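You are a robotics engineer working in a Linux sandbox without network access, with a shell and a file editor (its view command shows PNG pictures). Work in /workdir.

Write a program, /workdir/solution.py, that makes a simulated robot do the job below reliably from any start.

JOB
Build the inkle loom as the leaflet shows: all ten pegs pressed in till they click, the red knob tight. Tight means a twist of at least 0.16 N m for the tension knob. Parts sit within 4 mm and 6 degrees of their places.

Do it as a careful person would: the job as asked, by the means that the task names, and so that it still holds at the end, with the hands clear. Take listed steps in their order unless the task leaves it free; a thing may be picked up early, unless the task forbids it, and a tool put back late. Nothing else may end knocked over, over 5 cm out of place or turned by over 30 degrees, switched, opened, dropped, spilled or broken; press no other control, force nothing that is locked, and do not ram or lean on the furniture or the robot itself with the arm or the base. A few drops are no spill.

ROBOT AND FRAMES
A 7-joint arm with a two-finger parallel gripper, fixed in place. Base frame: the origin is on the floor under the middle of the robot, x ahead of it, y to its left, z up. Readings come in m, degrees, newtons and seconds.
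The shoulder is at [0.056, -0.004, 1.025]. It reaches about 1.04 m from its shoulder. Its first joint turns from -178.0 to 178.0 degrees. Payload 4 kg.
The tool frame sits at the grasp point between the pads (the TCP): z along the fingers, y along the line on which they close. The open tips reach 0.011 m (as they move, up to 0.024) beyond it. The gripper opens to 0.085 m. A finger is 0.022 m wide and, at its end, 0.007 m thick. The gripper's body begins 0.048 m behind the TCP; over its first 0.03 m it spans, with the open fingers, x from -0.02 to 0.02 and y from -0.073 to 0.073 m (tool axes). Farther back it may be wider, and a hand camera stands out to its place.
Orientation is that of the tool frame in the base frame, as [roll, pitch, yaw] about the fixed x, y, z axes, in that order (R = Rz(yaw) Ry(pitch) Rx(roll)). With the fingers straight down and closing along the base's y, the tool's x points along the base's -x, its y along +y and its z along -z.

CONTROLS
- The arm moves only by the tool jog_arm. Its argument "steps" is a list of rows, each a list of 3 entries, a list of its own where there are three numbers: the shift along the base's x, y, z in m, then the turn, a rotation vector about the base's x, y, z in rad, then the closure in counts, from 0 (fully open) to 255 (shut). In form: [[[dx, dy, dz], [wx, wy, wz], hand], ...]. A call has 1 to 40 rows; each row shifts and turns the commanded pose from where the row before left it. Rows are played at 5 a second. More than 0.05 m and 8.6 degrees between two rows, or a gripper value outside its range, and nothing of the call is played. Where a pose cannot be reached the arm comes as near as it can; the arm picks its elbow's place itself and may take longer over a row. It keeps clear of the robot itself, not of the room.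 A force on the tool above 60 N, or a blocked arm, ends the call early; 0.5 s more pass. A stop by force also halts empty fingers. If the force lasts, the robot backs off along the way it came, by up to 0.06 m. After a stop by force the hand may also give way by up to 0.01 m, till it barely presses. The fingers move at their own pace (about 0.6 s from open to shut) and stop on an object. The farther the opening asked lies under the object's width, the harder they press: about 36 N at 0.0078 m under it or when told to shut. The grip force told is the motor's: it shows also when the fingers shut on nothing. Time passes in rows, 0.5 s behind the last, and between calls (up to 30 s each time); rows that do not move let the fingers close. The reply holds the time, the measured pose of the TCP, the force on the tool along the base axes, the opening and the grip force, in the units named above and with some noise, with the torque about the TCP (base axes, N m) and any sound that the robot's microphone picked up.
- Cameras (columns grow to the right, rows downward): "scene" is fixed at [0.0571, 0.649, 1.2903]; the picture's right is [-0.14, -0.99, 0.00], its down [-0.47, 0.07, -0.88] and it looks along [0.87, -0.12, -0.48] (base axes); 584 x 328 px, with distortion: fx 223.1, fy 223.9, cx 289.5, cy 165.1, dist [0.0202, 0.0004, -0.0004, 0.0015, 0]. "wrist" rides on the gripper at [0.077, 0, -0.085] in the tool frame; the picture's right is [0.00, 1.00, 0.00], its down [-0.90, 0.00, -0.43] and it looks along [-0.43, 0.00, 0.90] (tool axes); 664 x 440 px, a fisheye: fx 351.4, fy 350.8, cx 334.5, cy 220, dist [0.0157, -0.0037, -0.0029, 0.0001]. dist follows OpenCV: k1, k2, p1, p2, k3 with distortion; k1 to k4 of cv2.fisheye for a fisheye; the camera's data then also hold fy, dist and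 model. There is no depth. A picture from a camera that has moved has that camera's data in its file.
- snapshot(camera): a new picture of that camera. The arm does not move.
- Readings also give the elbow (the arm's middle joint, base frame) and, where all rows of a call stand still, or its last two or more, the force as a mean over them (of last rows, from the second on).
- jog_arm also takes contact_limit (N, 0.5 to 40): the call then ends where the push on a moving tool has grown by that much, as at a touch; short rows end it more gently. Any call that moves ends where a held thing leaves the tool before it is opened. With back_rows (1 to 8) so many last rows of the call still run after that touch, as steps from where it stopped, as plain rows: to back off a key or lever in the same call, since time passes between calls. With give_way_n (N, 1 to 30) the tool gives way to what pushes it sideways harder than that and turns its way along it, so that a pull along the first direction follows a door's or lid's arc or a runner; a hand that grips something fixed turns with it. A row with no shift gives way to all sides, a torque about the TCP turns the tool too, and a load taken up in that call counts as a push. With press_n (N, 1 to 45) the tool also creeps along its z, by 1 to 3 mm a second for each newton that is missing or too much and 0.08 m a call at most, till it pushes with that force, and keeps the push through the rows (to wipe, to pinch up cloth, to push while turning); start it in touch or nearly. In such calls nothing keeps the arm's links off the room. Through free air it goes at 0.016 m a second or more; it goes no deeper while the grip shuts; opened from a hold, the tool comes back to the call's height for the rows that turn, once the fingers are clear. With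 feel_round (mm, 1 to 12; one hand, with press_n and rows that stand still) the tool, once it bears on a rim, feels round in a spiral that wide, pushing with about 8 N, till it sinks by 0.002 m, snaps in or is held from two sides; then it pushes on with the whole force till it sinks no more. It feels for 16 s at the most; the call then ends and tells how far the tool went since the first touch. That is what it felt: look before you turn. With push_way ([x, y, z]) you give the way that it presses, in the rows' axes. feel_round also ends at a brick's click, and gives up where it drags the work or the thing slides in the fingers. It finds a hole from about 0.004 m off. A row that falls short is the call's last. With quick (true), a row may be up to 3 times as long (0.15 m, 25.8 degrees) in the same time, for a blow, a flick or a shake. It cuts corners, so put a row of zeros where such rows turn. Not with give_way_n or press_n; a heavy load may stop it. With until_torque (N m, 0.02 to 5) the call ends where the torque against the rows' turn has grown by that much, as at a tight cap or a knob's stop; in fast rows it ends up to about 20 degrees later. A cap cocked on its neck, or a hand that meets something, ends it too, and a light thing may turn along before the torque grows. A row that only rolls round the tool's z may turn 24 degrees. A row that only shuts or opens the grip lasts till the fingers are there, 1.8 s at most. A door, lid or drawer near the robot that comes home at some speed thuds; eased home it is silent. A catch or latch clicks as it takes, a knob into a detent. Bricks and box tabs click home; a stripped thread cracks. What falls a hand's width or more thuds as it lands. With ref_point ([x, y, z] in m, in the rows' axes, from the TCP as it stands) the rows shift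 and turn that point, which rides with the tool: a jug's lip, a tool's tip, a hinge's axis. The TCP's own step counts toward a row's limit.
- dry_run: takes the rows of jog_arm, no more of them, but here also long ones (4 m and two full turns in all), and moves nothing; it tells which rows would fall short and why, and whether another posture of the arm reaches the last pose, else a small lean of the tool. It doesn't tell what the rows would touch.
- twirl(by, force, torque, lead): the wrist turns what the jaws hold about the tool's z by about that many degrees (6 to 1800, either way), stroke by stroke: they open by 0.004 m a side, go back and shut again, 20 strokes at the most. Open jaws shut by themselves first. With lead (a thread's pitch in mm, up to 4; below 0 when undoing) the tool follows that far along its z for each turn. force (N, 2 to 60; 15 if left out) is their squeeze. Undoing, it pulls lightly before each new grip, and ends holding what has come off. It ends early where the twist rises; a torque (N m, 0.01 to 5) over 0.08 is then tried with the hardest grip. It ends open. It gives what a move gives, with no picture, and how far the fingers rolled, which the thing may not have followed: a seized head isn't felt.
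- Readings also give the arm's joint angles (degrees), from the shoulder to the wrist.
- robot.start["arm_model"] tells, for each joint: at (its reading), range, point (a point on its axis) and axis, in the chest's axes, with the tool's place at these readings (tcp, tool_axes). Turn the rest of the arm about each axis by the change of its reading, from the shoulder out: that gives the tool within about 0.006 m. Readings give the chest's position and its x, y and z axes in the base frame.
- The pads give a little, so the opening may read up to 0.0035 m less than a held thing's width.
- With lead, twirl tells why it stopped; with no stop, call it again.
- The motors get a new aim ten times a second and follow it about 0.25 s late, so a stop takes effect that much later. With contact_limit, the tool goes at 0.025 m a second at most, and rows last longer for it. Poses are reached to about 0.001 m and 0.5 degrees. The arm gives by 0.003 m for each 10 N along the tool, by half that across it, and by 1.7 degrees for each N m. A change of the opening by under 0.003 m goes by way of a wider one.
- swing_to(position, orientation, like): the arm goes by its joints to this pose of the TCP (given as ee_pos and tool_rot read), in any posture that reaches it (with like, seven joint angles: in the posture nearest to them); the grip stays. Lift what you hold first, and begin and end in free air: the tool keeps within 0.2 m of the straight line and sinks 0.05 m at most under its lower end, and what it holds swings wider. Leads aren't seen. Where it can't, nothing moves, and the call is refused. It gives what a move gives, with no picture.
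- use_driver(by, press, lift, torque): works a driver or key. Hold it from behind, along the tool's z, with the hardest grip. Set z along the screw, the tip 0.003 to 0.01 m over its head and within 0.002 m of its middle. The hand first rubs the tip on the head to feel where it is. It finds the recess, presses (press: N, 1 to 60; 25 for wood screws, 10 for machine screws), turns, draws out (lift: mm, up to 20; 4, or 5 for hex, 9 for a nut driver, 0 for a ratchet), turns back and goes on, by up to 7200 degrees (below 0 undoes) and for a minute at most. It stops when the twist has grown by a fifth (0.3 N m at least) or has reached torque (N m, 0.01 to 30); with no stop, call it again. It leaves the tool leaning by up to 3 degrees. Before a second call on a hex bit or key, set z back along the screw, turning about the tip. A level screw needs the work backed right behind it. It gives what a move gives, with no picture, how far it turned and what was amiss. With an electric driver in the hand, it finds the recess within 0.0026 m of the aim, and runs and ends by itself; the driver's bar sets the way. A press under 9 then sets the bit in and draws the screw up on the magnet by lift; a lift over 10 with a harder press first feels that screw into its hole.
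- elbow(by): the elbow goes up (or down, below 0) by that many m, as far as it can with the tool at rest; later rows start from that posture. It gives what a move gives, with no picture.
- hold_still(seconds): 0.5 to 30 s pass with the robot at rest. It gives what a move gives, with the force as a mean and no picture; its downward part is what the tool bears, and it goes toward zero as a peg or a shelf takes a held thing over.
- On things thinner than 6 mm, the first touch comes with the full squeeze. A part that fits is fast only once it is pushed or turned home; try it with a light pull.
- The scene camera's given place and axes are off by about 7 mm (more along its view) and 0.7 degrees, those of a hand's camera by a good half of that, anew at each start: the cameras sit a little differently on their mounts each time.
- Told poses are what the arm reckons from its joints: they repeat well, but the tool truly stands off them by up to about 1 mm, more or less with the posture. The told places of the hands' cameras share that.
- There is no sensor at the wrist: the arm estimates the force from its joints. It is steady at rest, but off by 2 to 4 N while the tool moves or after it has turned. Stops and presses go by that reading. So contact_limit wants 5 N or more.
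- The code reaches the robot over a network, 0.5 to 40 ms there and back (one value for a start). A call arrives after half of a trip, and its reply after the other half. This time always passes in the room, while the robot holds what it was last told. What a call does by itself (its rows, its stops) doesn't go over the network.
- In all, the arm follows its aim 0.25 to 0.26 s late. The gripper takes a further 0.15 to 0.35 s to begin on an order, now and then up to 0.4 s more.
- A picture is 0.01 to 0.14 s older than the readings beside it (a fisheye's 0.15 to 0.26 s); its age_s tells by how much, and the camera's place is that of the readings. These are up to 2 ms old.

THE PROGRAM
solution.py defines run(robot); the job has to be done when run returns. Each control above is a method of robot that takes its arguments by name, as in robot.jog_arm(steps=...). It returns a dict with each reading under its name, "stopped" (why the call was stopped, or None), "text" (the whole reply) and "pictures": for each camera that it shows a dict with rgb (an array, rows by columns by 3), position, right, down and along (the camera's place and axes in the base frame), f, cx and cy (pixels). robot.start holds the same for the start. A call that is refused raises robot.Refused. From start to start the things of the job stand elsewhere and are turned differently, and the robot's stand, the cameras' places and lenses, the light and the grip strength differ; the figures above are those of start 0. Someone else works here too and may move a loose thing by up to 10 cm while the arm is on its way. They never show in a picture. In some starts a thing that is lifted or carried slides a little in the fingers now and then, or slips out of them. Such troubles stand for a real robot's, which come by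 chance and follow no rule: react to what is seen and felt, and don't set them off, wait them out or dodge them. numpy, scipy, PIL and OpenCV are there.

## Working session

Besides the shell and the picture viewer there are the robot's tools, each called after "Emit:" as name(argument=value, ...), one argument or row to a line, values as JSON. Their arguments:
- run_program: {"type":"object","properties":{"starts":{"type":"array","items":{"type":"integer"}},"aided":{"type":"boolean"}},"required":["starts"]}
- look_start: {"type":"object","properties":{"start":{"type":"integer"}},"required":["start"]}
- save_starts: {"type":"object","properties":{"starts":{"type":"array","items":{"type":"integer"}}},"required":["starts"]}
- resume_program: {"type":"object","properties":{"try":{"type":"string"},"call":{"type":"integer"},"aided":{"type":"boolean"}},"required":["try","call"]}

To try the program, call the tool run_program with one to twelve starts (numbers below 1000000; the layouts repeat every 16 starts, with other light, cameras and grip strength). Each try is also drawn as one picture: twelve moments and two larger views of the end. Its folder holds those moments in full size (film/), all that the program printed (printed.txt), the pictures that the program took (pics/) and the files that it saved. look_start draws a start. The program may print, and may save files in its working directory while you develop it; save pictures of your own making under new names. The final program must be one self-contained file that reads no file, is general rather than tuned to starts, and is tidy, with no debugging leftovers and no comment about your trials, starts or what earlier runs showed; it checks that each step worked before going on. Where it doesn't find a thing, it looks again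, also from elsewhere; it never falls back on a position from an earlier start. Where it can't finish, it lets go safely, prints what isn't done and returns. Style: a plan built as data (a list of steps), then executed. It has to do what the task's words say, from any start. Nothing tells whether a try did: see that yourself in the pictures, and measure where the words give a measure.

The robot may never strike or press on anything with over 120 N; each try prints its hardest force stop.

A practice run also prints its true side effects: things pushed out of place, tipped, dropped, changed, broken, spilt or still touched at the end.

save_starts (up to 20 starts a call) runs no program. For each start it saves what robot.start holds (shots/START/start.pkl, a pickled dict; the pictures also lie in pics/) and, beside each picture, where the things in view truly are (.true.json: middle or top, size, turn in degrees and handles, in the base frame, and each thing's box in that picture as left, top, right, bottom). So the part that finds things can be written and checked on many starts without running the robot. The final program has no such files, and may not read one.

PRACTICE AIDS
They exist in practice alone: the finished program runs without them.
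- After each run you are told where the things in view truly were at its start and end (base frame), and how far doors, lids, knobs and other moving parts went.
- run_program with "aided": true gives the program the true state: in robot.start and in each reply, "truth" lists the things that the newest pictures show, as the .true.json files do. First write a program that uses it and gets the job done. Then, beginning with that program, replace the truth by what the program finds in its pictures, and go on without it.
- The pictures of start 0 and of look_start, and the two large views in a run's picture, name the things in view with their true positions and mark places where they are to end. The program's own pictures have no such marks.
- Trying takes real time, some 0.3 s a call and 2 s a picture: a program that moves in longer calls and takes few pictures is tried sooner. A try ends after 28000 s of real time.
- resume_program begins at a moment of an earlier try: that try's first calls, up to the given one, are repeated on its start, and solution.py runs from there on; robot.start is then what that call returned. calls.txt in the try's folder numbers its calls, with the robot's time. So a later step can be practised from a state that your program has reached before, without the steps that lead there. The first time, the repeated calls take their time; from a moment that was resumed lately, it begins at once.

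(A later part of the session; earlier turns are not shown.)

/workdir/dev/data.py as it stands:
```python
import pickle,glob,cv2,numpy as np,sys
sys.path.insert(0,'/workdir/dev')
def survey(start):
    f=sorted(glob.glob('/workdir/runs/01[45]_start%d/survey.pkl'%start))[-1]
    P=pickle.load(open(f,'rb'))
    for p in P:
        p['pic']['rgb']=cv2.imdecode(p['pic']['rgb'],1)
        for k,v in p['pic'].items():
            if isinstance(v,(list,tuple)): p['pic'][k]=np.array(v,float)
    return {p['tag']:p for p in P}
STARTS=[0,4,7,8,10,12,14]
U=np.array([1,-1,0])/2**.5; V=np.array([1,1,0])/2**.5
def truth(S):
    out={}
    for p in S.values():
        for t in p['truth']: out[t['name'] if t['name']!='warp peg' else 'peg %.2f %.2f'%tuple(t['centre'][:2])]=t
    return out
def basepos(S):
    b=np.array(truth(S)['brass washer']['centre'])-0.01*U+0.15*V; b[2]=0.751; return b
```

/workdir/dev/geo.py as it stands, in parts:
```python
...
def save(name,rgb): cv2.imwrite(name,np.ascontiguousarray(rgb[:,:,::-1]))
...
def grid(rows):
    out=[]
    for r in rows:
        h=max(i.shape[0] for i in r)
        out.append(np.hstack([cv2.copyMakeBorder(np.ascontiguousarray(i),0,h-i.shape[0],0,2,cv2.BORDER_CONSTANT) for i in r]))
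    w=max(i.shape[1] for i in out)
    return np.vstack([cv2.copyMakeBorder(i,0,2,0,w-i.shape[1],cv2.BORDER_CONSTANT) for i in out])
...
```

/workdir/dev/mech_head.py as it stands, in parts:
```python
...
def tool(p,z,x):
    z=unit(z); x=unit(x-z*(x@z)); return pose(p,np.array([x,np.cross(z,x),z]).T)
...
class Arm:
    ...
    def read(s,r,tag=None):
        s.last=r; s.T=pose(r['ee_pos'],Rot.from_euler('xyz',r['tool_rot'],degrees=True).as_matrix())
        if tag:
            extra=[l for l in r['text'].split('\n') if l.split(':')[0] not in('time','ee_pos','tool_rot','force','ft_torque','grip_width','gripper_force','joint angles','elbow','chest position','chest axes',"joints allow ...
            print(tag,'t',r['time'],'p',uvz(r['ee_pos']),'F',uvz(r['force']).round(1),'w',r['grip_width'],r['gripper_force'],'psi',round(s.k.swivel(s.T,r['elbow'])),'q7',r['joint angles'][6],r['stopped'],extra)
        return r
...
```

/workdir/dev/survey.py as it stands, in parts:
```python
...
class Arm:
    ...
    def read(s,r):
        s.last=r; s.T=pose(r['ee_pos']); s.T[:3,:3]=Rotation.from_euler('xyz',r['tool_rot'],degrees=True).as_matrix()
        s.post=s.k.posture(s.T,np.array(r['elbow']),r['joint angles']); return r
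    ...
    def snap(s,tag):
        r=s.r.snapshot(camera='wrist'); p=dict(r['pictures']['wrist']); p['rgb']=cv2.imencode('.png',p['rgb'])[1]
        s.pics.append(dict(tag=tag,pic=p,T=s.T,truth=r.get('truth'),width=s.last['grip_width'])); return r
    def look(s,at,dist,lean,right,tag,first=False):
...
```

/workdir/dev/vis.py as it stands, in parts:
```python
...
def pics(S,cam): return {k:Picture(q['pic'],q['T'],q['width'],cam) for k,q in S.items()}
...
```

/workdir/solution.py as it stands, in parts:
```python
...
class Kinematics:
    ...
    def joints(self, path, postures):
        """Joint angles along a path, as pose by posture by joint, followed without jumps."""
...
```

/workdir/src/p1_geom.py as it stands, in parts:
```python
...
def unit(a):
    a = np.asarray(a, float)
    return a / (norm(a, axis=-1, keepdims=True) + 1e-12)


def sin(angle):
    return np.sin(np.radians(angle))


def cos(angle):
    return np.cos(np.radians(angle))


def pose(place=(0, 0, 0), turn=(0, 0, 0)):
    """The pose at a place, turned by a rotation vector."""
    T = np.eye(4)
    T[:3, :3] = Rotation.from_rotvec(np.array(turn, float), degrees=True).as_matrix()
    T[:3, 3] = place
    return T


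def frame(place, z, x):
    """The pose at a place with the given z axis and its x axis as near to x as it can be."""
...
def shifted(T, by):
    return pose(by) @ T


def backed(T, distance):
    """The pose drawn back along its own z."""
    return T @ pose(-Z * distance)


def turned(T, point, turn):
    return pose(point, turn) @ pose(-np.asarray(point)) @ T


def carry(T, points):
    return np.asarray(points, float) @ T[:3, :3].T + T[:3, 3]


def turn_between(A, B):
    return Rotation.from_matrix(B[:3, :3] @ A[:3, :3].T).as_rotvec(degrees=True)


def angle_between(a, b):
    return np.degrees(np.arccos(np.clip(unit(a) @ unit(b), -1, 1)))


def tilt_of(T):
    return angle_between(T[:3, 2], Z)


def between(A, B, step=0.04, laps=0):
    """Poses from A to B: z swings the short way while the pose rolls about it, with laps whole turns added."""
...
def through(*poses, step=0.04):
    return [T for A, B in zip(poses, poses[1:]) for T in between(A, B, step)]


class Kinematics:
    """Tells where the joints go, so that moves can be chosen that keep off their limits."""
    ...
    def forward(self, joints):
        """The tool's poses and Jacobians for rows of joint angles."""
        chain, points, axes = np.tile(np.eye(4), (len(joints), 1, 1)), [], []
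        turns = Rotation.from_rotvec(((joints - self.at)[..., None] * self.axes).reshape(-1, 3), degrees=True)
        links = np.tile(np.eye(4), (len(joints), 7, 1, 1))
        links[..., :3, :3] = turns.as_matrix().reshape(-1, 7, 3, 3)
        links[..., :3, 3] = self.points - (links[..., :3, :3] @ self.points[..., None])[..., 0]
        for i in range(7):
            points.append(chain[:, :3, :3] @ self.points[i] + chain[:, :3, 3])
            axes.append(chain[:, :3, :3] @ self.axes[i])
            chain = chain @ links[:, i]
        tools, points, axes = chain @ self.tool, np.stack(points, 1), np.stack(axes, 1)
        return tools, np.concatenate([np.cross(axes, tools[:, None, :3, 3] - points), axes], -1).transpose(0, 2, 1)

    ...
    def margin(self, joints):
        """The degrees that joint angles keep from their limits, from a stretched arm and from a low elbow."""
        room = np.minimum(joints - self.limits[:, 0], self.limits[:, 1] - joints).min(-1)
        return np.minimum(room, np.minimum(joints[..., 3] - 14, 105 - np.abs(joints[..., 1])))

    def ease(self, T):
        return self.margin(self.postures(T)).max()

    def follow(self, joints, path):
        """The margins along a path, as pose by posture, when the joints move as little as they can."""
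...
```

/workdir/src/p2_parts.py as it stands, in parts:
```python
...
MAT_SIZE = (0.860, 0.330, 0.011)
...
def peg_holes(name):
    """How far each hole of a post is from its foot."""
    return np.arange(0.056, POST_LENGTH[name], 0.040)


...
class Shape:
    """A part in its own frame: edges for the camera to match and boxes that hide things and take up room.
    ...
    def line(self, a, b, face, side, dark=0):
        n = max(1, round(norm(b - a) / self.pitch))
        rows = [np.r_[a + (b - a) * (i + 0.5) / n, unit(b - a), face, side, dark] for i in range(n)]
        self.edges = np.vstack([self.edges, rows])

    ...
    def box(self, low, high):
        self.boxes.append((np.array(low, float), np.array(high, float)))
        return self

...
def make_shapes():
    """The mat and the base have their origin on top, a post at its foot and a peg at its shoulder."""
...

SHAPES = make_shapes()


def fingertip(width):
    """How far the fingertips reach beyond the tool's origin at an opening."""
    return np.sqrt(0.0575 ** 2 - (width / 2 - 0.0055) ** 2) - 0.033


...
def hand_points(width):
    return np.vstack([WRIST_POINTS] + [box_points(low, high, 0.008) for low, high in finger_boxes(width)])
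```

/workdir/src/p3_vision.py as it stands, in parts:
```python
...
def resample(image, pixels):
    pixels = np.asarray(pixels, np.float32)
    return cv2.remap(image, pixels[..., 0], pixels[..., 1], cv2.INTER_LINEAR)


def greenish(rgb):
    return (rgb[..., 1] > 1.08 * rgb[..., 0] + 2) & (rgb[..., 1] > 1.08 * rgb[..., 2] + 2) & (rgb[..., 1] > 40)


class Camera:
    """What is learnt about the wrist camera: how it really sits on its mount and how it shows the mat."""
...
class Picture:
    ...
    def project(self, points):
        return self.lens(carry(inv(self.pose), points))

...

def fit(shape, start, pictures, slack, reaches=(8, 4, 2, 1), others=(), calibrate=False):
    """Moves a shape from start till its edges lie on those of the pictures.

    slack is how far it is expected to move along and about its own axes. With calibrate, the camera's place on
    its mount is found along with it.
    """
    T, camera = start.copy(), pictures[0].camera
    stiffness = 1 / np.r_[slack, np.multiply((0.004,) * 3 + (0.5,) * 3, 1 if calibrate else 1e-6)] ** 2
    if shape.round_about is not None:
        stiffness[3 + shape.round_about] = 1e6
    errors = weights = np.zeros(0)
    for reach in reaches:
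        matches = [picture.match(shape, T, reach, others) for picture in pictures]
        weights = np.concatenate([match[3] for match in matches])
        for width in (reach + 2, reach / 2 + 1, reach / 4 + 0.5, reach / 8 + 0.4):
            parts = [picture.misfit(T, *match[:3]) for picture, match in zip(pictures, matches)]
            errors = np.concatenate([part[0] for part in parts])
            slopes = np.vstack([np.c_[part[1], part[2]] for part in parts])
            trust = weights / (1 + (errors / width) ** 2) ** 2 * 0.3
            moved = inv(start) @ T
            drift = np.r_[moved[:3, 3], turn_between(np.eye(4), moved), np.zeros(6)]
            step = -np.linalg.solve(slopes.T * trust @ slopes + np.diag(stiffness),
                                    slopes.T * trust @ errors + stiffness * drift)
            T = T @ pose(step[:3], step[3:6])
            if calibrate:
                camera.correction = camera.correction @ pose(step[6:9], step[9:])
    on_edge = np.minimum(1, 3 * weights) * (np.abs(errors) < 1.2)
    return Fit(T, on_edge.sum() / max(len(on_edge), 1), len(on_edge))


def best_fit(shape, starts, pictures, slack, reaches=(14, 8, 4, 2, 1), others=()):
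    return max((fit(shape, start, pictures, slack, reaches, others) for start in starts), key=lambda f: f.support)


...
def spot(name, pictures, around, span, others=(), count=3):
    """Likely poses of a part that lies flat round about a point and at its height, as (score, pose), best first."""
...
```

```bash
cd /workdir && cut -c1-330 runs/006_start13/printed.txt | head -60; sed -n '/^def run/,$p' runs/011_start13/solution.py
```

```text
swing t 8.3 p [0.1295 0.4414 0.9778] F [ 1.9 -1.1 -0.8] w 0.0853 0.0 psi -2 q7 -6.1 None []
hover t 9.7 p [0.1296 0.4422 0.838 ] F [1.3 0.2 0.5] w 0.0552 0.1 psi -1 q7 -6.0 None []
   truth tension block [0.1591 0.432  0.762 ] 27.0 0 [0.751, 0.773] [0.066, 0.094, 0.022]
down t 11.0 p [0.13   0.4411 0.7781] F [ 1.1 -0.6 -0.3] w 0.0552 0.0 psi -1 q7 -5.6 None []
grip t 12.8 p [0.13   0.4414 0.7783] F [ 1.  -0.8  0.3] w 0.034 41.1 psi -1 q7 -5.6 None ['mean force: [0.12, -0.99, 0.13]']
lift t 14.3 p [0.1293 0.4419 0.869 ] F [ 0.4 -0.1 -0.7] w 0.034 41.0 psi -1 q7 -6.2 None []
   truth tension block [0.1584 0.4327 0.853 ] 27.0 0 [0.841, 0.864] [0.066, 0.094, 0.022]
over t 16.8 p [0.3466 0.6646 0.8683] F [-0.3 -0.8  0.3] w 0.034 41.0 psi 12 q7 -58.7 None []
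   truth tension block [0.3465 0.635  0.852 ] -45.0 1 [0.84, 0.864] [0.066, 0.094, 0.022]
near t 17.8 p [0.3451 0.6648 0.848 ] F [ 0.3 -1.   0.1] w 0.034 40.7 psi 12 q7 -58.8 None []
place t 20.5 p [0.3449 0.6651 0.8116] F [-0.7 -1.6  5.7] w 0.034 40.3 psi 12 q7 -58.4 None []
still t 21.6 p [0.3449 0.6651 0.8116] F [-0.8 -1.6  6. ] w 0.034 40.7 psi 12 q7 -58.4 None ['mean force: [-1.65, -0.54, 5.78]']
still t 22.7 p [0.3449 0.6651 0.8116] F [-0.8 -1.6  5.7] w 0.034 40.5 psi 12 q7 -58.4 None ['mean force: [-1.64, -0.53, 5.72]']
push3 t 24.6 p [0.3449 0.6651 0.8116] F [-1.3 -2.9  9.6] w 0.034 41.0 psi 12 q7 -58.4 None ['mean force: [-3.15, -1.02, 9.4]']
still t 25.7 p [0.3449 0.6651 0.8116] F [-1.7 -2.8  9.4] w 0.034 40.7 psi 12 q7 -58.4 None ['mean force: [-3.1, -0.92, 9.44]']
push1 t 27.2 p [0.3449 0.6651 0.8116] F [-1.6 -3.3 10.8] w 0.034 40.9 psi 12 q7 -58.4 None ['mean force: [-3.59, -1.25, 10.7]']
open t 29.2 p [0.3446 0.6648 0.8117] F [-0.3  0.7 -1.1] w 0.0496 0.1 psi 12 q7 -58.4 None ['mean force: [0.03, 0.93, -0.72]']
up t 30.4 p [0.3466 0.6645 0.8914] F [0.  0.3 0.4] w 0.0496 0.0 psi 11 q7 -59.4 None []
   truth tension block [0.3451 0.635  0.796 ] -45.0 0 [0.785, 0.807] [0.066, 0.094, 0.022]
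hover t 33.5 p [0.3091 0.495  0.8985] F [0.1 0.3 1. ] w 0.0452 0.0 psi -4 q7 28.2 None []
   truth brass washer [0.3097 0.495  0.76  ] -45.0 0 [0.759, 0.761] [0.028, 0.028, 0.002]
down t 35.6 p [0.3091 0.4944 0.7774] F [-0.5 -0.1 -0.1] w 0.0452 0.0 psi -4 q7 27.5 None []
grip t 37.2 p [0.3094 0.4946 0.7775] F [ 0.1  0.4 -1.6] w 0.0281 40.4 psi -4 q7 27.6 None ['mean force: [0.35, -0.04, -1.13]']
lift t 38.7 p [0.3099 0.4958 0.8593] F [ 0.5 -0.6 -1.4] w 0.0281 40.6 psi -4 q7 28.0 None []
   truth brass washer [0.3104 0.4957 0.842 ] -45.0 1 [0.841, 0.843] [0.028, 0.028, 0.002]
over t 40.3 p [0.3456 0.6643 0.8547] F [ 0.8  0.6 -1.5] w 0.0281 40.7 psi -6 q7 25.2 None []
near t 41.2 p [0.3459 0.6651 0.8407] F [-0.8 -1.1  0. ] w 0.0281 40.8 psi -6 q7 25.1 None []
   truth brass washer [0.3458 0.6654 0.823 ] -45.0 1 [0.822, 0.825] [0.028, 0.028, 0.002]
place t 43.1 p [0.3456 0.6652 0.8347] F [ 0.6 -1.   0.6] w 0.0281 41.1 psi -6 q7 25.1 stopped in row 7: the force on the tool changed by as much as was asked; the commanded pose now lies on the row's line, as far along as the tool got ["stopped in row 7: the force on the tool changed by as much as was asked; the commanded pose n
   truth brass washer [0.3458 0.6654 0.817 ] -45.0 2 [0.816, 0.819] [0.028, 0.028, 0.002]
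open t 44.2 p [0.3456 0.6652 0.8347] F [ 0.8 -1.5  0.4] w 0.0456 0.0 psi -6 q7 25.1 None ['mean force: [-0.49, -1.27, 0.49]']
up t 45.4 p [0.3461 0.665  0.8965] F [2.  2.4 0. ] w 0.0456 0.0 psi -7 q7 25.4 None []
   truth tension block [0.3451 0.635  0.796 ] -45.0 0 [0.785, 0.807] [0.066, 0.094, 0.022]
   truth brass washer [0.3444 0.6654 0.808 ] -45.0 0 [0.807, 0.809] [0.028, 0.028, 0.002]
hover t 46.9 p [0.4664 0.5432 0.8959] F [0.8 2.1 0. ] w 0.0545 0.0 psi -6 q7 39.0 None []
   truth tension knob [0.466  0.5438 0.759 ] 28.0 0 [0.751, 0.767] [0.032, 0.032, 0.016]
down t 48.8 p [0.4656 0.5443 0.7755] F [ 0.8  1.3 -0.2] w 0.0545 0.1 psi -6 q7 38.4 None []
grip t 50.7 p [0.4655 0.5443 0.7756] F [ 1.   1.4 -0.2] w 0.0312 40.5 psi -6 q7 38.4 None ['mean force: [1.68, 0.21, -0.51]']
lift t 52.2 p [0.4661 0.5428 0.8653] F [ 1.3  0.5 -0.8] w 0.0312 40.1 psi -6 q7 38.5 None []
   truth tension knob [0.4667 0.5431 0.849 ] 28.0 0 [0.841, 0.857] [0.032, 0.032, 0.016]
over t 53.8 p [0.3454 0.6651 0.8616] F [-0.3  0.3 -0.5] w 0.0312 40.4 psi -7 q7 25.0 None []
near t 54.7 p [0.3456 0.6652 0.8469] F [1.3 1.6 1. ] w 0.0312 40.3 psi -7 q7 24.9 None []
   truth tension knob [0.3458 0.6654 0.831 ] 28.0 0 [0.823, 0.839] [0.032, 0.032, 0.016]
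place t 56.7 p [0.3457 0.6656 0.8414] F [ 0.6 -1.  -1.1] w 0.0312 40.4 psi -7 q7 25.0 stopped in row 6: the force on the tool changed by as much as was asked; the commanded pose now lies on the row's line, as far along as the tool got ["stopped in row 6: the force on the tool changed by as much as was asked; the commanded pose n
   truth tension knob [0.3458 0.6654 0.825 ] 28.0 0 [0.817, 0.833] [0.032, 0.032, 0.016]
twirl t 120.8 p [0.3451 0.6661 0.839 ] F [-0.8 -1.1 -1.3] w 0.046 0.1 psi 19 q7 -156.9 None ['mean force: [-1.54, -0.26, -1.15]', 'fingers rolled: 910.0', 'strokes: 6']
[0.52, -0.22, -0.36] [-179.5, -0.1, -145.2]
   truth tension block [0.3458 0.6357 0.796 ] -45.0 0 [0.785, 0.807] [0.066, 0.094, 0.022]
   truth tension knob [0.3458 0.6654 0.822 ] -162.0 0 [0.814, 0.83] [0.032, 0.032, 0.016]
twirl t 182.4 p [0.3459 0.6664 0.8384] F [-0.6 -1.5 -0.4] w 0.046 0.2 psi 18 q7 -157.8 None ['mean force: [-2.34, -1.57, -0.17]', 'fingers rolled: 720.0', 'strokes: 5']
[0.55, -0.11, -0.35] [-179.6, -0.1, -145.5]
   truth tension block [0.3458 0.6357 0.796 ] -45.0 0 [0.785, 0.807] [0.066, 0.094, 0.022]
   truth tension knob [0.3458 0.6654 0.819 ] -161.0 0 [0.811, 0.828] [0.032, 0.032, 0.016]
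twirl t 250.4 p [0.3453 0.6656 0.8371] F [-0.3 -1.4 -2.1] w 0.0467 0.1 psi -3 q7 -21.3 the twist at the wrist rose to the torque asked for ['mean force: [-1.14, -0.64, -2.04]', 'fingers rolled: 629.0', 'strokes: 6', 'stopped: the twist at the wrist rose to the torque asked for']
[0.03, -0.3, 0.02] [179.8, -0.3, -2.3]
   truth tension block [0.3458 0.6357 0.796 ] -45.0 0 [0.785, 0.807] [0.066, 0.094, 0.022]
   truth tension knob [0.3451 0.6661 0.817 ] -77.0 0 [0.809, 0.825] [0.032, 0.032, 0.016]
up t 251.8 p [0.3451 0.6653 0.8973] F [-0.4 -1.2 -1.3] w 0.05 0.0 psi -4 q7 -21.2 None []
   truth tension block [0.3458 0.6357 0.796 ] -45.0 0 [0.785, 0.807] [0.066, 0.094, 0.022]
   truth brass washer [0.3451 0.6661 0.808 ] -45.0 0 [0.807, 0.809] [0.028, 0.028, 0.002]
def run(robot):
    A=Arm(robot)
    name='tall post'
    post(A,name,[0.899,-0.069,0.7585],0.234,-0.049,0.085)
    P,H,n=fetch(A,0,name,0.136,True)
    A.still(2); brief(A,'rest',[name],H[2])
    for i in range(8):
        A.read(A.r.jog_arm(steps=[[(n*0.0012).tolist(),[0,0,0],255]]+[[[0,0,0],[0,0,0],255]]*2)); brief(A,i,[name],H[2])
    ref=(H-A.T[:3,3]); ref-=n*(ref@n)
    for i in range(10):
        w=n*np.radians(7)
        rows=[[(n*0.0002).tolist(),(w*s).tolist(),255] for s in (1,1,-1,-1,-1,-1,1,1)]+[[[0,0,0],[0,0,0],255]]*2
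        A.read(A.r.jog_arm(steps=rows,ref_point=ref.tolist())); brief(A,'tw%d'%i,[name],H[2])
        if 'heard' in A.last: break
    A.snap()
```

```bash
cd /workdir && cat > src/p4_arm.py <<'E'


# ---------------------------------------------------------------- the arm and the room it moves in

class Trouble(Exception):
    """Something went otherwise than planned; the step may be tried again."""


class Arm:
    """The robot's controls, in terms of poses."""

    def __init__(self, robot):
        self.robot, self.kinematics, self.camera = robot, Kinematics(robot.start), Camera()
        self.closure, self.heard = 0, ""
        self.read(robot.start)
        self.first_picture = Picture(robot.start["pictures"]["wrist"], self.pose, self.width, self.camera)
        self.mount = inv(self.pose) @ self.first_picture.told

    def read(self, reply):
        self.pose = pose(reply["ee_pos"])
        self.pose[:3, :3] = Rotation.from_euler("xyz", reply["tool_rot"], degrees=True).as_matrix()
        self.joints, self.width = np.array(reply["joint angles"]), reply["grip_width"]
        self.force, self.torque = np.array(reply.get("mean force", reply["force"])), np.array(reply["ft_torque"])
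        self.stopped = reply["stopped"]
        self.heard += str(reply.get("heard", ""))

    def play(self, path, still=0, **options):
        """Shifts and turns the tool from each pose of a path to the next; tells whether nothing stopped it."""
        rows = [[(B[:3, 3] - A[:3, 3]).tolist(), np.radians(turn_between(A, B)).tolist(), self.closure]
                for A, B in zip(path, path[1:])] + [[[0, 0, 0], [0, 0, 0], self.closure]] * still
        for first in range(0, len(rows), 40):
            self.read(self.robot.jog_arm(steps=rows[first:first + 40], **options))
            if self.stopped:
                return False
        return True

    def run(self, path, still=0):
        if not self.play([self.pose] + between(self.pose, path[0]) + path[1:], still):
            raise Trouble(f"a move was cut short ({self.stopped})")
        if norm(self.pose[:3, 3] - path[-1][:3, 3]) > 0.008 or norm(turn_between(self.pose, path[-1])) > 3:
            raise Trouble("the arm did not get where it was sent")

    def go(self, *poses, still=0):
        self.run(through(self.pose, *poses), still)

    def settle(self, T):
        """Goes to a pose nearby as exactly as the arm can."""
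        for _ in range(3):
            self.go(T)
            if norm(self.pose[:3, 3] - T[:3, 3]) < 0.0003:
                break

    def feel(self, T, limit=6):
        """Moves slowly to a pose; tells whether it got there without touching anything."""
        return self.play([self.pose] + between(self.pose, T, 0.004), contact_limit=limit)

    def set_opening(self, opening):
        """Sets the opening that the fingers go to during the next move."""
        self.closure = int(np.clip(255 * (1 - opening / 0.0853), 0, 255))

    def grip(self, opening):
        self.set_opening(opening)
        self.play([], still=1)

    def swing(self, T, joints):
        angles = Rotation.from_matrix(T[:3, :3]).as_euler("xyz", degrees=True)
        self.read(self.robot.swing_to(position=T[:3, 3].tolist(), orientation=angles.tolist(), like=joints.tolist()))

    def picture(self):
        self.play([], still=1)
        return Picture(self.robot.snapshot(camera="wrist")["pictures"]["wrist"], self.pose, self.width, self.camera)

    def outward(self, place):
        """The level direction from the shoulder to a place."""
        return unit((place - self.kinematics.shoulder) * (1, 1, 0))


def kind_of(name):
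    return "peg" if name.startswith("peg") else name


def shape_of(name):
    return SHAPES[kind_of(name)]


class Room:
    """Where things are: loose parts in the robot's frame, fitted parts in the base's, and what stands round them."""

    def __init__(self):
        self.base = self.mat = None
        self.loose, self.fitted, self.fixtures = {}, {}, []

    def lay_out(self, mat):
        """Notes the mat, the table under it and the space behind it, where the leaflet stands."""
        half = np.array(MAT_SIZE) / 2
        self.mat = mat
        self.fixtures = [(Shape(1).box(-half * (1, 1, 2), half * (1, 1, 0)), mat),
                         (Shape(1).box((-2, -0.4, -1), (2, 1, -MAT_SIZE[2])), mat),
                         (Shape(1).box((-0.45, 0, 0), (0.45, 1, 0.27)), mat @ pose(Y * (half[1] + 0.02), X * -12))]

    def note_cradle(self, name):
        """A peg or washer that lies raised above the mat has its rack or plinth under it."""
        place = carry(inv(self.mat), self.loose[name][:3, 3])
        if kind_of(name) == "peg" and place[2] > 0.0095:
            self.fixtures.append((RACK, self.loose[name]))
        if name == "washer" and place[2] > 0.005:
            self.fixtures.append((PLINTH, self.mat @ pose(place)))

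    def things(self, *but):
        places = {**self.loose, **{name: self.base @ T for name, T in self.fitted.items()}, "base": self.base}
        return [(shape_of(name), T) for name, T in places.items() if name not in but and T is not None]

    def gap(self, path, points, *but):
        """How far points that ride along a path keep from everything, up to 0.03."""
        cloud, least = np.concatenate([carry(T, points) for T in path]), 0.03
        for shape, T in self.things(*but) + self.fixtures:
            for low, high in shape.boxes:
                top = T[2, 3] + np.maximum(T[2, :3] * low, T[2, :3] * high).sum()
                near = carry(inv(T), cloud[cloud[:, 2] < top + least])
                least = np.maximum(low - near, near - high).max(-1).min(initial=least)
        return least


class Pilot:
    """Takes the hand, and what it holds, from place to place without touching anything."""

    def __init__(self, arm, room):
        self.arm, self.room, self.kinematics = arm, room, arm.kinematics

    def routes(self, A, B, points, *but):
        """Clear paths from A to B for points that ride with the tool, the shortest first."""
        needed = min(0.02, self.room.gap([A, B], points, *but) - 0.001)
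        paths = []
        for laps in (0, 1, -1):
            paths.append(between(A, B, laps=laps))
            for rise, pull in itertools.product((0.01, 0.06, 0.12, 0.2), (0, 0.1)):
                height = max(A[2, 3], B[2, 3]) + rise
                first, last = (shifted(T, Z * (height - T[2, 3]) - pull * self.arm.outward(T[:3, 3])) for T in (A, B))
                paths.append(between(A, first) + between(first, last, laps=laps) + between(last, B))
        for path in sorted(paths, key=len):
            if self.kinematics.ease(path[len(path) // 2]) > -20 and self.room.gap(path, points, *but) > needed:
                yield path

    def try_route(self, goal, ahead, points, wanted):
        """Follows the first route that leaves the joints the wanted margin, if there is one."""
        now = self.kinematics.margin(self.arm.joints)
        for path in itertools.islice(self.routes(self.arm.pose, goal, points), 12):
            margins = self.kinematics.follow(self.arm.joints, path + ahead)[:, 0]
            if margins.min() > min(4, now - 1) and margins[len(path) - 1:].min() > wanted:
                self.arm.run(path)
                return True
        return False

    def travel(self, goal, ahead=(), load=np.zeros((0, 3))):
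        """Goes to a pose, in a posture from which the poses ahead can be reached. The load rides with the tool."""
        points, ahead = np.vstack([hand_points(max(self.arm.width, 0.0853 * (1 - self.arm.closure / 255))), load]), list(ahead)
        best = self.kinematics.follow(self.kinematics.postures(goal), [goal] + ahead).min(0).max()
        if self.try_route(goal, ahead, points, 1 if len(load) else np.clip(best - 5, 1, 10)):
            return
        self.change_posture(goal, ahead, points)
        if not self.try_route(goal, ahead, points, 0):
            raise Trouble("there is no way to go on from here")

    def change_posture(self, goal, ahead, points):
        """Rises above everything and swings into the posture that best suits what is to come."""
        here, there = self.arm.pose.copy(), goal.copy()
        for T in (here, there):
            place = self.kinematics.shoulder + self.arm.outward(T[:3, 3]) * (0.42 + 0.15 * sin(tilt_of(T)))
            T[:3, 3] = place[0], place[1], (self.arm.pose if self.room.mat is None else shifted(self.room.mat, Z * 0.33))[2, 3]
        if not self.try_route(here, [], points, 0):
            self.arm.go(shifted(self.arm.pose, Z * 0.08))
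        postures = self.kinematics.postures(there)
        margins = self.kinematics.follow(postures, [there] + between(there, goal) + ahead).min(0)
        self.arm.swing(there, postures[np.argmax(np.minimum(margins, 30) - np.abs(postures - self.arm.joints).max(-1) / 30)])

    def look(self, at, distance=0.22, aside=0, ahead=0, roll=0):
        """A picture of a point from above, the line of sight leaning aside and ahead by about so much."""
        out = self.arm.outward(at)
        left, points = np.cross(Z, out), hand_points(0.085)
        choices = itertools.product((1, 1.3, 1.7), (0, 10, -10, 20, -20, 30, 40, 50, 60), (0, 30, -30))
        for farther, lean, twist in sorted(choices, key=lambda c: 80 * c[0] + abs(c[1]) + abs(c[2]) / 2):
            sight = unit(out * np.tan(np.radians(ahead + lean)) + left * np.tan(np.radians(aside)) - Z)
            right = out * sin(roll + twist) - left * cos(roll + twist)
            T = frame(at - sight * distance * farther, sight, right) @ inv(self.arm.mount)
            if self.kinematics.ease(T) > 14 and self.room.gap([T], points) > 0.02:
                self.arm.set_opening(0.0853)
                self.travel(T)
                return self.arm.picture()
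        raise Trouble("the camera cannot be brought to look there")
E
python3 - <<'E'
s=open('/workdir/src/p2_parts.py').read()
s=s.replace('''SHAPES = make_shapes()
''','''SHAPES = make_shapes()
PLINTH = Shape(1).box((-0.006, -0.020, -0.009), (0.006, 0.020, -0.001))
RACK = Shape(1).box((-0.02, -0.066, -0.012), (0.02, -0.057, -0.001)).box((-0.02, -0.016, -0.012), (0.02, -0.007, -0.001))
''')
open('/workdir/src/p2_parts.py','w').write(s)
E
cat > tmp/a.py <<'E'
exec(open('dev/vis.py').read())
S=survey(14); cam=Camera(); P=pics(S,cam); b=basepos(S)
f=fit(SHAPES['base'],pose(b+Z*0.034,Z*-45),[P[k] for k in ('mid','cal0','cal1','cal2','cal3')],(0.02,0.02,0.02,0.01,0.01,3),(14,8,4,2,1,1),calibrate=True)
p=P['pegs']
ims=[]
for z in (-0.034+0.005,-0.034+0.012):
    xs=np.arange(-0.33,-0.19,0.0002); ys=np.arange(0.05,-0.07,-0.0002)
    g=np.stack(np.broadcast_arrays(xs[None],ys[:,None],z),-1)
    im=resample(p.rgb,p.project(carry(f.pose,g))).astype(np.uint8)
    for k in range(-6,5):
        y=int((0.05-k*0.01)/0.0002); cv2.line(im,(0,y),(20,y),(255,255,0),1); cv2.putText(im,str(k*10),(22,y+4),0,0.4,(255,255,0))
    for k in range(-32,-19,1):
        x=int((k*0.01+0.33)/0.0002); cv2.line(im,(x,0),(x,12),(255,255,0),1); cv2.putText(im,str(k*10),(x-15,24),0,0.35,(255,255,0))
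    ims.append(im)
geo.save('tmp/m.png',geo.grid([ims]))
E
python3 tmp/a.py
```

```text
(no output)
```

View /workdir/tmp/m.png

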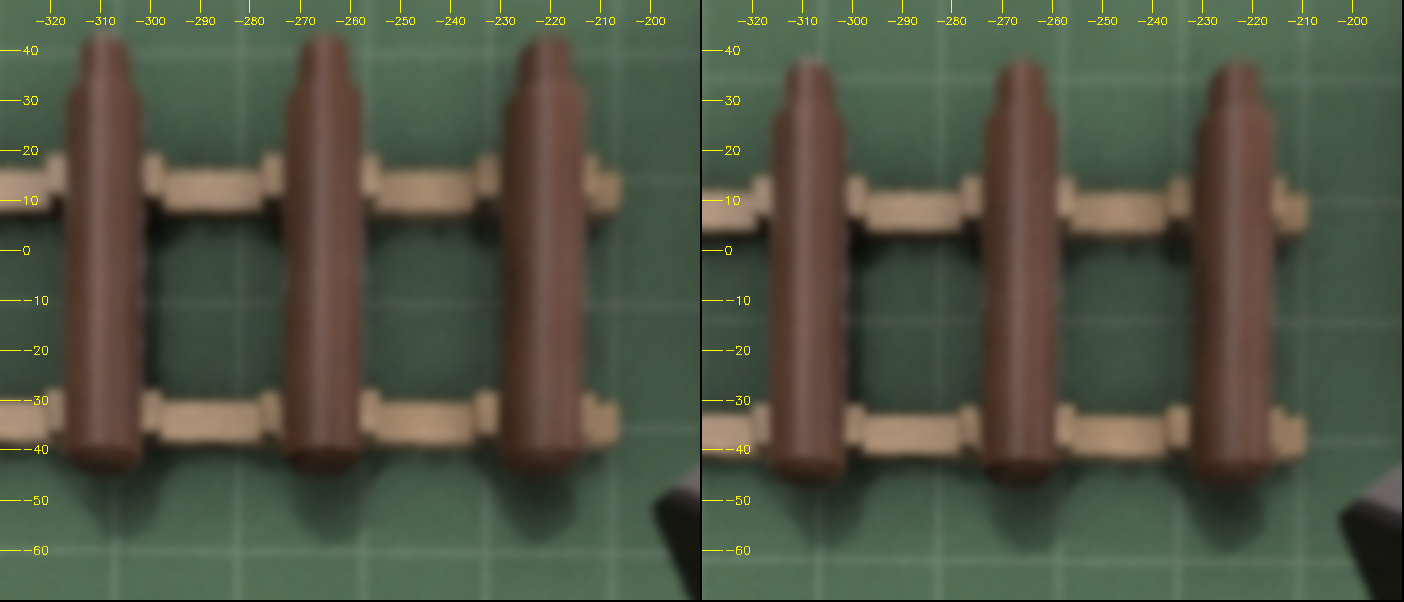

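```bash
cd /workdir && cat > src/p5_scout.py <<'E'


# ---------------------------------------------------------------- finding things

BENCH_HEIGHTS = np.arange(0.64, 0.90, 0.03)
REST_HEIGHT = {"tall post": POST_FACE, "medium post": POST_FACE, "short post": POST_FACE,
               "block": 0.011, "washer": 0.001, "knob": 0.008, "peg": 0.007}
PEG_COUNT = sum(len(peg_holes(name)) for name in POST_LENGTH)


def middle_of(name):
    low, high = shape_of(name).boxes[0]
    return (low + high) / 2


def guesses(kind, T):
    """The poses that a part may have when it looks like T from above."""
    turns = [0 * Z]
    if kind == "knob":
        turns += [np.array([cos(way), sin(way), 0]) * tilt for way in range(0, 360, 45) for tilt in (45, 90)]
    if kind == "peg":
        turns += [Z * 180]
    if kind in POST_LENGTH:
        turns += [Y * 20, Y * -20, Z * 180]
    return [turned(np.eye(4), middle_of(kind), turn) for turn in turns] if T is None else [
        T @ turned(np.eye(4), middle_of(kind), turn) for turn in turns]


class Scout:
    """Keeps the room up to date with the wrist camera."""

    def __init__(self, pilot):
        self.pilot, self.arm, self.room = pilot, pilot.arm, pilot.room
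        self.views, self.surveys = [], 0

    def green_middle(self, picture):
        """The middle of the green that a picture shows on the bench, or None."""
        xs = np.arange(-1.1, 1.1, 0.01)
        ground = np.stack(np.broadcast_arrays(xs[None], xs[:, None], BENCH_HEIGHTS.mean()), -1)
        pixels = picture.project(ground)
        green = greenish(resample(picture.rgb, pixels)) & (resample(picture.free, pixels) > 0.9)
        count, labels, sizes, _ = cv2.connectedComponentsWithStats(green.astype(np.uint8))
        if count < 2 or sizes[1:, 4].max() < 150:
            return None
        return ground[labels == 1 + sizes[1:, 4].argmax()].mean(0)

    def glimpse_base(self):
        """Looks down from high up, wherever green shows and then round the robot, till the base is in view."""
        ahead = self.arm.outward(self.arm.pose[:3, 3]) * 0.65 + Z * BENCH_HEIGHTS.mean()
        picture = self.arm.first_picture
        for turn in (0, 0, 40, -40, 80, -80, 130, -130):
            at = self.green_middle(picture)
            if at is None or turn:
                at = carry(pose(turn=Z * turn), ahead)
            picture = self.pilot.look(at, 0.47, ahead=15)
            spots = [spot("base", [picture], np.r_[at[:2], z], 0.45, count=1)[0] for z in BENCH_HEIGHTS]
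            score, T = max(spots, key=lambda s: s[0])
            found = fit(SHAPES["base"], T, [picture], (0.02, 0.02, 0.03, 0.01, 0.01, 4), (14, 8, 4, 2, 1))
            if score > 0.6 and found.support > 0.5:
                return found.pose
        raise Trouble("the base is nowhere to be seen")

    def find_base(self):
        """Finds the base and, from pictures all round it, how the camera sits."""
        self.room.base = self.glimpse_base()
        self.room.lay_out(self.room.base @ pose((0, -0.05, -BASE_HEIGHT)))
        at = self.room.base[:3, 3]
        pictures = [self.pilot.look(at, *view) for view in (
            (0.34, 0, 0, 0), (0.22, -20, 0, 90), (0.22, 0, 25, 0), (0.22, 20, 0, -90), (0.22, 0, -8, 0))]
        found = fit(SHAPES["base"], self.room.base, pictures, (0.02, 0.02, 0.02, 0.01, 0.01, 3),
                    (20, 14, 8, 4, 2, 1, 1), calibrate=True)
        if found.support < 0.6:
            self.arm.camera.correction = np.eye(4)
            raise Trouble("the base does not show clearly")
        self.room.base = found.pose
        self.room.lay_out(fit(SHAPES["mat"], found.pose @ pose((0, -0.05, -BASE_HEIGHT)), pictures,
                              (0.02, 0.02, 1e-5, 0.01, 0.01, 2), (14, 8, 4, 2)).pose)

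    def check_base(self, picture, *others):
        """Follows the base if it has slid."""
        found = fit(SHAPES["base"], self.room.base, [picture], (0.004, 0.004, 0.001, 0.2, 0.2, 2), (10, 4, 2, 1),
                    self.room.things("base") + list(others))
        if found.support < 0.45:
            raise Trouble("the base is not where it was")
        self.room.base = found.pose

    def recognise(self, kind, pictures, around, span, others, count=1):
        """The poses of up to count parts of a kind that lie round about a point, on the mat or near its level."""
        level, found = self.room.mat[2, 3] + REST_HEIGHT[kind], []
        spots = [s for rise in (0, BASE_HEIGHT)
                 for s in spot(kind, pictures, np.r_[around[:2], level + rise], span, others, count + 1)]
        for score, T in sorted(spots, key=lambda s: -s[0]):
            centre = carry(T, middle_of(kind))
            if score < 0.35 or len(found) == count:
                break
            if all(norm((carry(F, middle_of(kind)) - centre)[:2]) > 0.014 for F in found):
                best = best_fit(SHAPES[kind], guesses(kind, T), pictures, (0.01, 0.01, 0.01, 8, 8, 6), others=others)
                if best.support > 0.55:
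                    found.append(best.pose)
        return found

    def survey(self):
        """Looks over the whole mat, each time from somewhere else, and notes the loose parts."""
        room, sway = self.room, (0, 1, -1, 2, -2)[self.surveys % 5]
        pictures = [self.pilot.look(carry(room.mat, (x + 0.03 * sway, -0.05, 0)), 0.34, 8 * sway)
                    for x in (0.30, 0.10, -0.10, -0.30)]
        room.loose, self.views = {}, []
        for kind in REST_HEIGHT:
            count = (PEG_COUNT if kind == "peg" else 1) - sum(kind_of(name) == kind for name in room.fitted)
            found = self.recognise(kind, pictures, room.mat[:3, 3], 0.58, room.things(), count) if count else []
            room.loose.update({f"peg {i}" if kind == "peg" else kind: T for i, T in enumerate(found)})
        self.surveys += 1

    def locate(self, name):
        """Finds just where a loose part lies, from two sides; looks over the whole mat if it has gone."""
        room = self.room
        for again in range(4):
            if again:
                self.survey()
            if name in room.loose:
                at = carry(room.loose[name], middle_of(name))
                self.views = [self.pilot.look(at, 0.25 if name in POST_LENGTH else 0.21, aside) for aside in (-17, 17)]
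                found = self.recognise(kind_of(name), self.views, at, 0.2, room.things(name))
                if found:
                    room.loose[name] = found[0]
                    return
        raise Trouble(f"the {kind_of(name)} is nowhere to be seen")
E
cat > src/p6_plan.py <<'E'


# ---------------------------------------------------------------- choosing how to carry a part

HOVER = 0.07


@dataclass(eq=False)
class Hold:
    """A way to grip a part: the tool's pose in the part's frame, the width gripped and the opening to come with."""
    tool: np.ndarray
    width: float
    opening: float
    cost: float


@dataclass(eq=False)
class Goal:
    """Where a part is to go, the shift from there to where it comes from, and poses it passes while being worked."""
    pose: np.ndarray
    lead: np.ndarray
    work: list = field(default_factory=list)
    cost: float = 0


def make_hold(point, heading, tilt, floor, width, play, cost):
    """A hold about a point of a level part; the fingers lean by tilt towards the heading and reach down to floor."""
    ahead = np.array([cos(heading), sin(heading), 0])
    z = ahead * sin(tilt) - Z * cos(tilt)
    depth = (-floor - 0.011 * abs(sin(tilt))) / cos(tilt) - fingertip(width)
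    return Hold(frame(np.r_[point, 0] + z * depth, z, ahead), width, min(0.0853, width + play), cost)


def holds_of(kind):
    """The holds with which a part can be moved; the cheaper, the surer."""
    if kind == "block":
        return [make_hold((0 if lengthwise else -0.004, 0), 90 * lengthwise + way, tilt, -0.0065,
                          0.066 if lengthwise else 0.034, 0.022, abs(tilt) + 10 * lengthwise + 5 * (tilt < 0))
                for lengthwise in (0, 1) for way in (0, 180) for tilt in (0, 12, -12, 24, -24)]
    if kind == "washer":
        return [make_hold((0, 0), heading, tilt, floor - 0.011 * sin(tilt), 0.028, 0.018, 2 * tilt + cost)
                for heading in range(0, 360, 10) for tilt in (0, 8, 16) for floor, cost in ((-0.003, 0), (0, 60))]
    if kind == "knob":
        return [make_hold((0, 0), heading, tilt, floor, 0.031, 0.020, 2 * abs(tilt) + cost + 50 * (tilt < 0))
                for heading in range(0, 360, 15) for tilt in (0, 10, 20, 35, -35)
                for floor, cost in ((-0.0065, 0), (-0.003, 60))]
    if kind == "peg":
        return [make_hold((0, -0.039), heading, tilt, floor, 0.014, 0.012, extra + cost)
                for heading, tilt, extra in ((270, -15, 0), (270, -25, 30), (270, 15, 200), (90, -15, 200))
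                for floor, cost in ((-0.0095, 0), (-0.0055, 60))]
    length = POST_LENGTH[kind]
    return [make_hold((0, y), heading, tilt, floor, 0.040, 0.020, abs(tilt) / 2 + 300 * abs(y - length / 2) + cost)
            for y in np.linspace(0.025, length - 0.025, 5) for heading in (90, 270)
            for tilt in (0, 15, -15, 30, 45) for floor, cost in ((-0.006, 0), (-0.0025, 20))]


def fitting_holds(kind):
    """The holds with which a part can be put in its place."""
    if kind in POST_LENGTH:
        y = min(POST_LENGTH[kind] - 0.022, 0.11)
        return [make_hold((0, y), 270, tilt, floor, 0.040, 0.020, abs(tilt - 45) + cost)
                for tilt in (45, 37, 52) for floor, cost in ((-0.006, 0), (-0.0025, 20))]
    return [hold for hold in holds_of(kind) if hold.cost < 200 and (kind != "knob" or tilt_of(hold.tool) > 155)]


class Planner:
    def __init__(self, pilot):
        self.pilot, self.arm, self.room, self.kinematics = pilot, pilot.arm, pilot.room, pilot.kinematics

    def fits_in(self, name, T, hold):
        """Whether the hand can come to a hold on a part at T, and leave it."""
        tool = T @ hold.tool
        way = [backed(tool, distance) for distance in (0, 0.015, 0.035, HOVER)]
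        return (min(self.kinematics.ease(way[0]), self.kinematics.ease(way[-1])) > 7
                and self.room.gap(way, hand_points(hold.opening), name) > 0.0005
                and self.room.gap(way[:1], hand_points(hold.width), name) > 0.0005)

    def load(self, name, tool):
        return carry(inv(tool), shape_of(name).points())

    def work_path(self, goal, tool):
        return through(*(T @ tool for T in [shifted(goal.pose, goal.lead), goal.pose] + goal.work))

    def choose(self, name, T, holds, goals):
        """The best hold and goal for a part at T, with the tool's path from above the part on; or None."""
        holds = [hold for hold in holds if self.fits_in(name, T, hold)]

        def cost(pair):
            hold, goal = pair
            turns = norm(turn_between(self.arm.pose, T @ hold.tool)) + norm(turn_between(T, goal.pose))
            return hold.cost + goal.cost + turns / 15

        tries = 0
        for hold, goal in sorted(itertools.product(holds, goals), key=cost):
            tools = [place @ hold.tool for place in [shifted(goal.pose, goal.lead)] + goal.work]
            if min(map(self.kinematics.ease, tools)) < 7 or not self.fits_in(name, goal.pose, hold):
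                continue
            grasp = T @ hold.tool
            hover, lifted = backed(grasp, HOVER), shifted(grasp, Z * 0.06)
            points = np.vstack([hand_points(hold.width), self.load(name, hold.tool)])
            for route in itertools.islice(self.pilot.routes(lifted, tools[0], points, name), 5):
                path = through(hover, grasp, lifted) + route + self.work_path(goal, hold.tool)
                if self.kinematics.follow(self.kinematics.postures(hover), path).min(0).max() > 6:
                    return hold, goal, path
            tries += 1
            if tries == 12:
                break
        return None

    def free_places(self, name, holds):
        """Goals on the mat where a part can be laid down and then be taken with one of the holds."""
        room, kind, goals = self.room, kind_of(name), []
        points = shape_of(name).points() * (1, 1, 0)
        inner = middle_of(name) + (points - middle_of(name)) * (0.6 if name in POST_LENGTH else 1.5)
        for x, y in itertools.product(np.arange(-0.16, 0.4, 0.04), np.arange(-0.13, 0.1, 0.04)):
            place = room.mat @ pose((x, y, REST_HEIGHT[kind]))
            for yaw in range(0, 360, 30):
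                T = place @ pose(turn=Z * yaw) @ pose(-middle_of(name))
                if (np.abs(carry(inv(room.mat) @ T, inner)[:, :2]) < np.array(MAT_SIZE[:2]) / 2).all():
                    ease = self.kinematics.ease(T @ holds[0].tool)
                    facing = angle_between(T[:3, :3] @ holds[0].tool[:3, 2], self.arm.outward(T[:3, 3]))
                    goals.append(Goal(T, Z * 0.05, cost=max(0, 30 - ease) + facing / 3 + 30 * norm(place[:3, 3] - room.base[:3, 3])))
        beside = Room()
        beside.loose, beside.fitted, beside.base, beside.fixtures = room.loose, room.fitted, room.base, room.fixtures[2:]
        goals = (goal for goal in sorted(goals, key=lambda goal: goal.cost)
                 if beside.gap([goal.pose], points, name) > 0.012 and self.fits_in(name, goal.pose, holds[0]))
        return list(itertools.islice(goals, 25))
E
```

```text
(no output)
```

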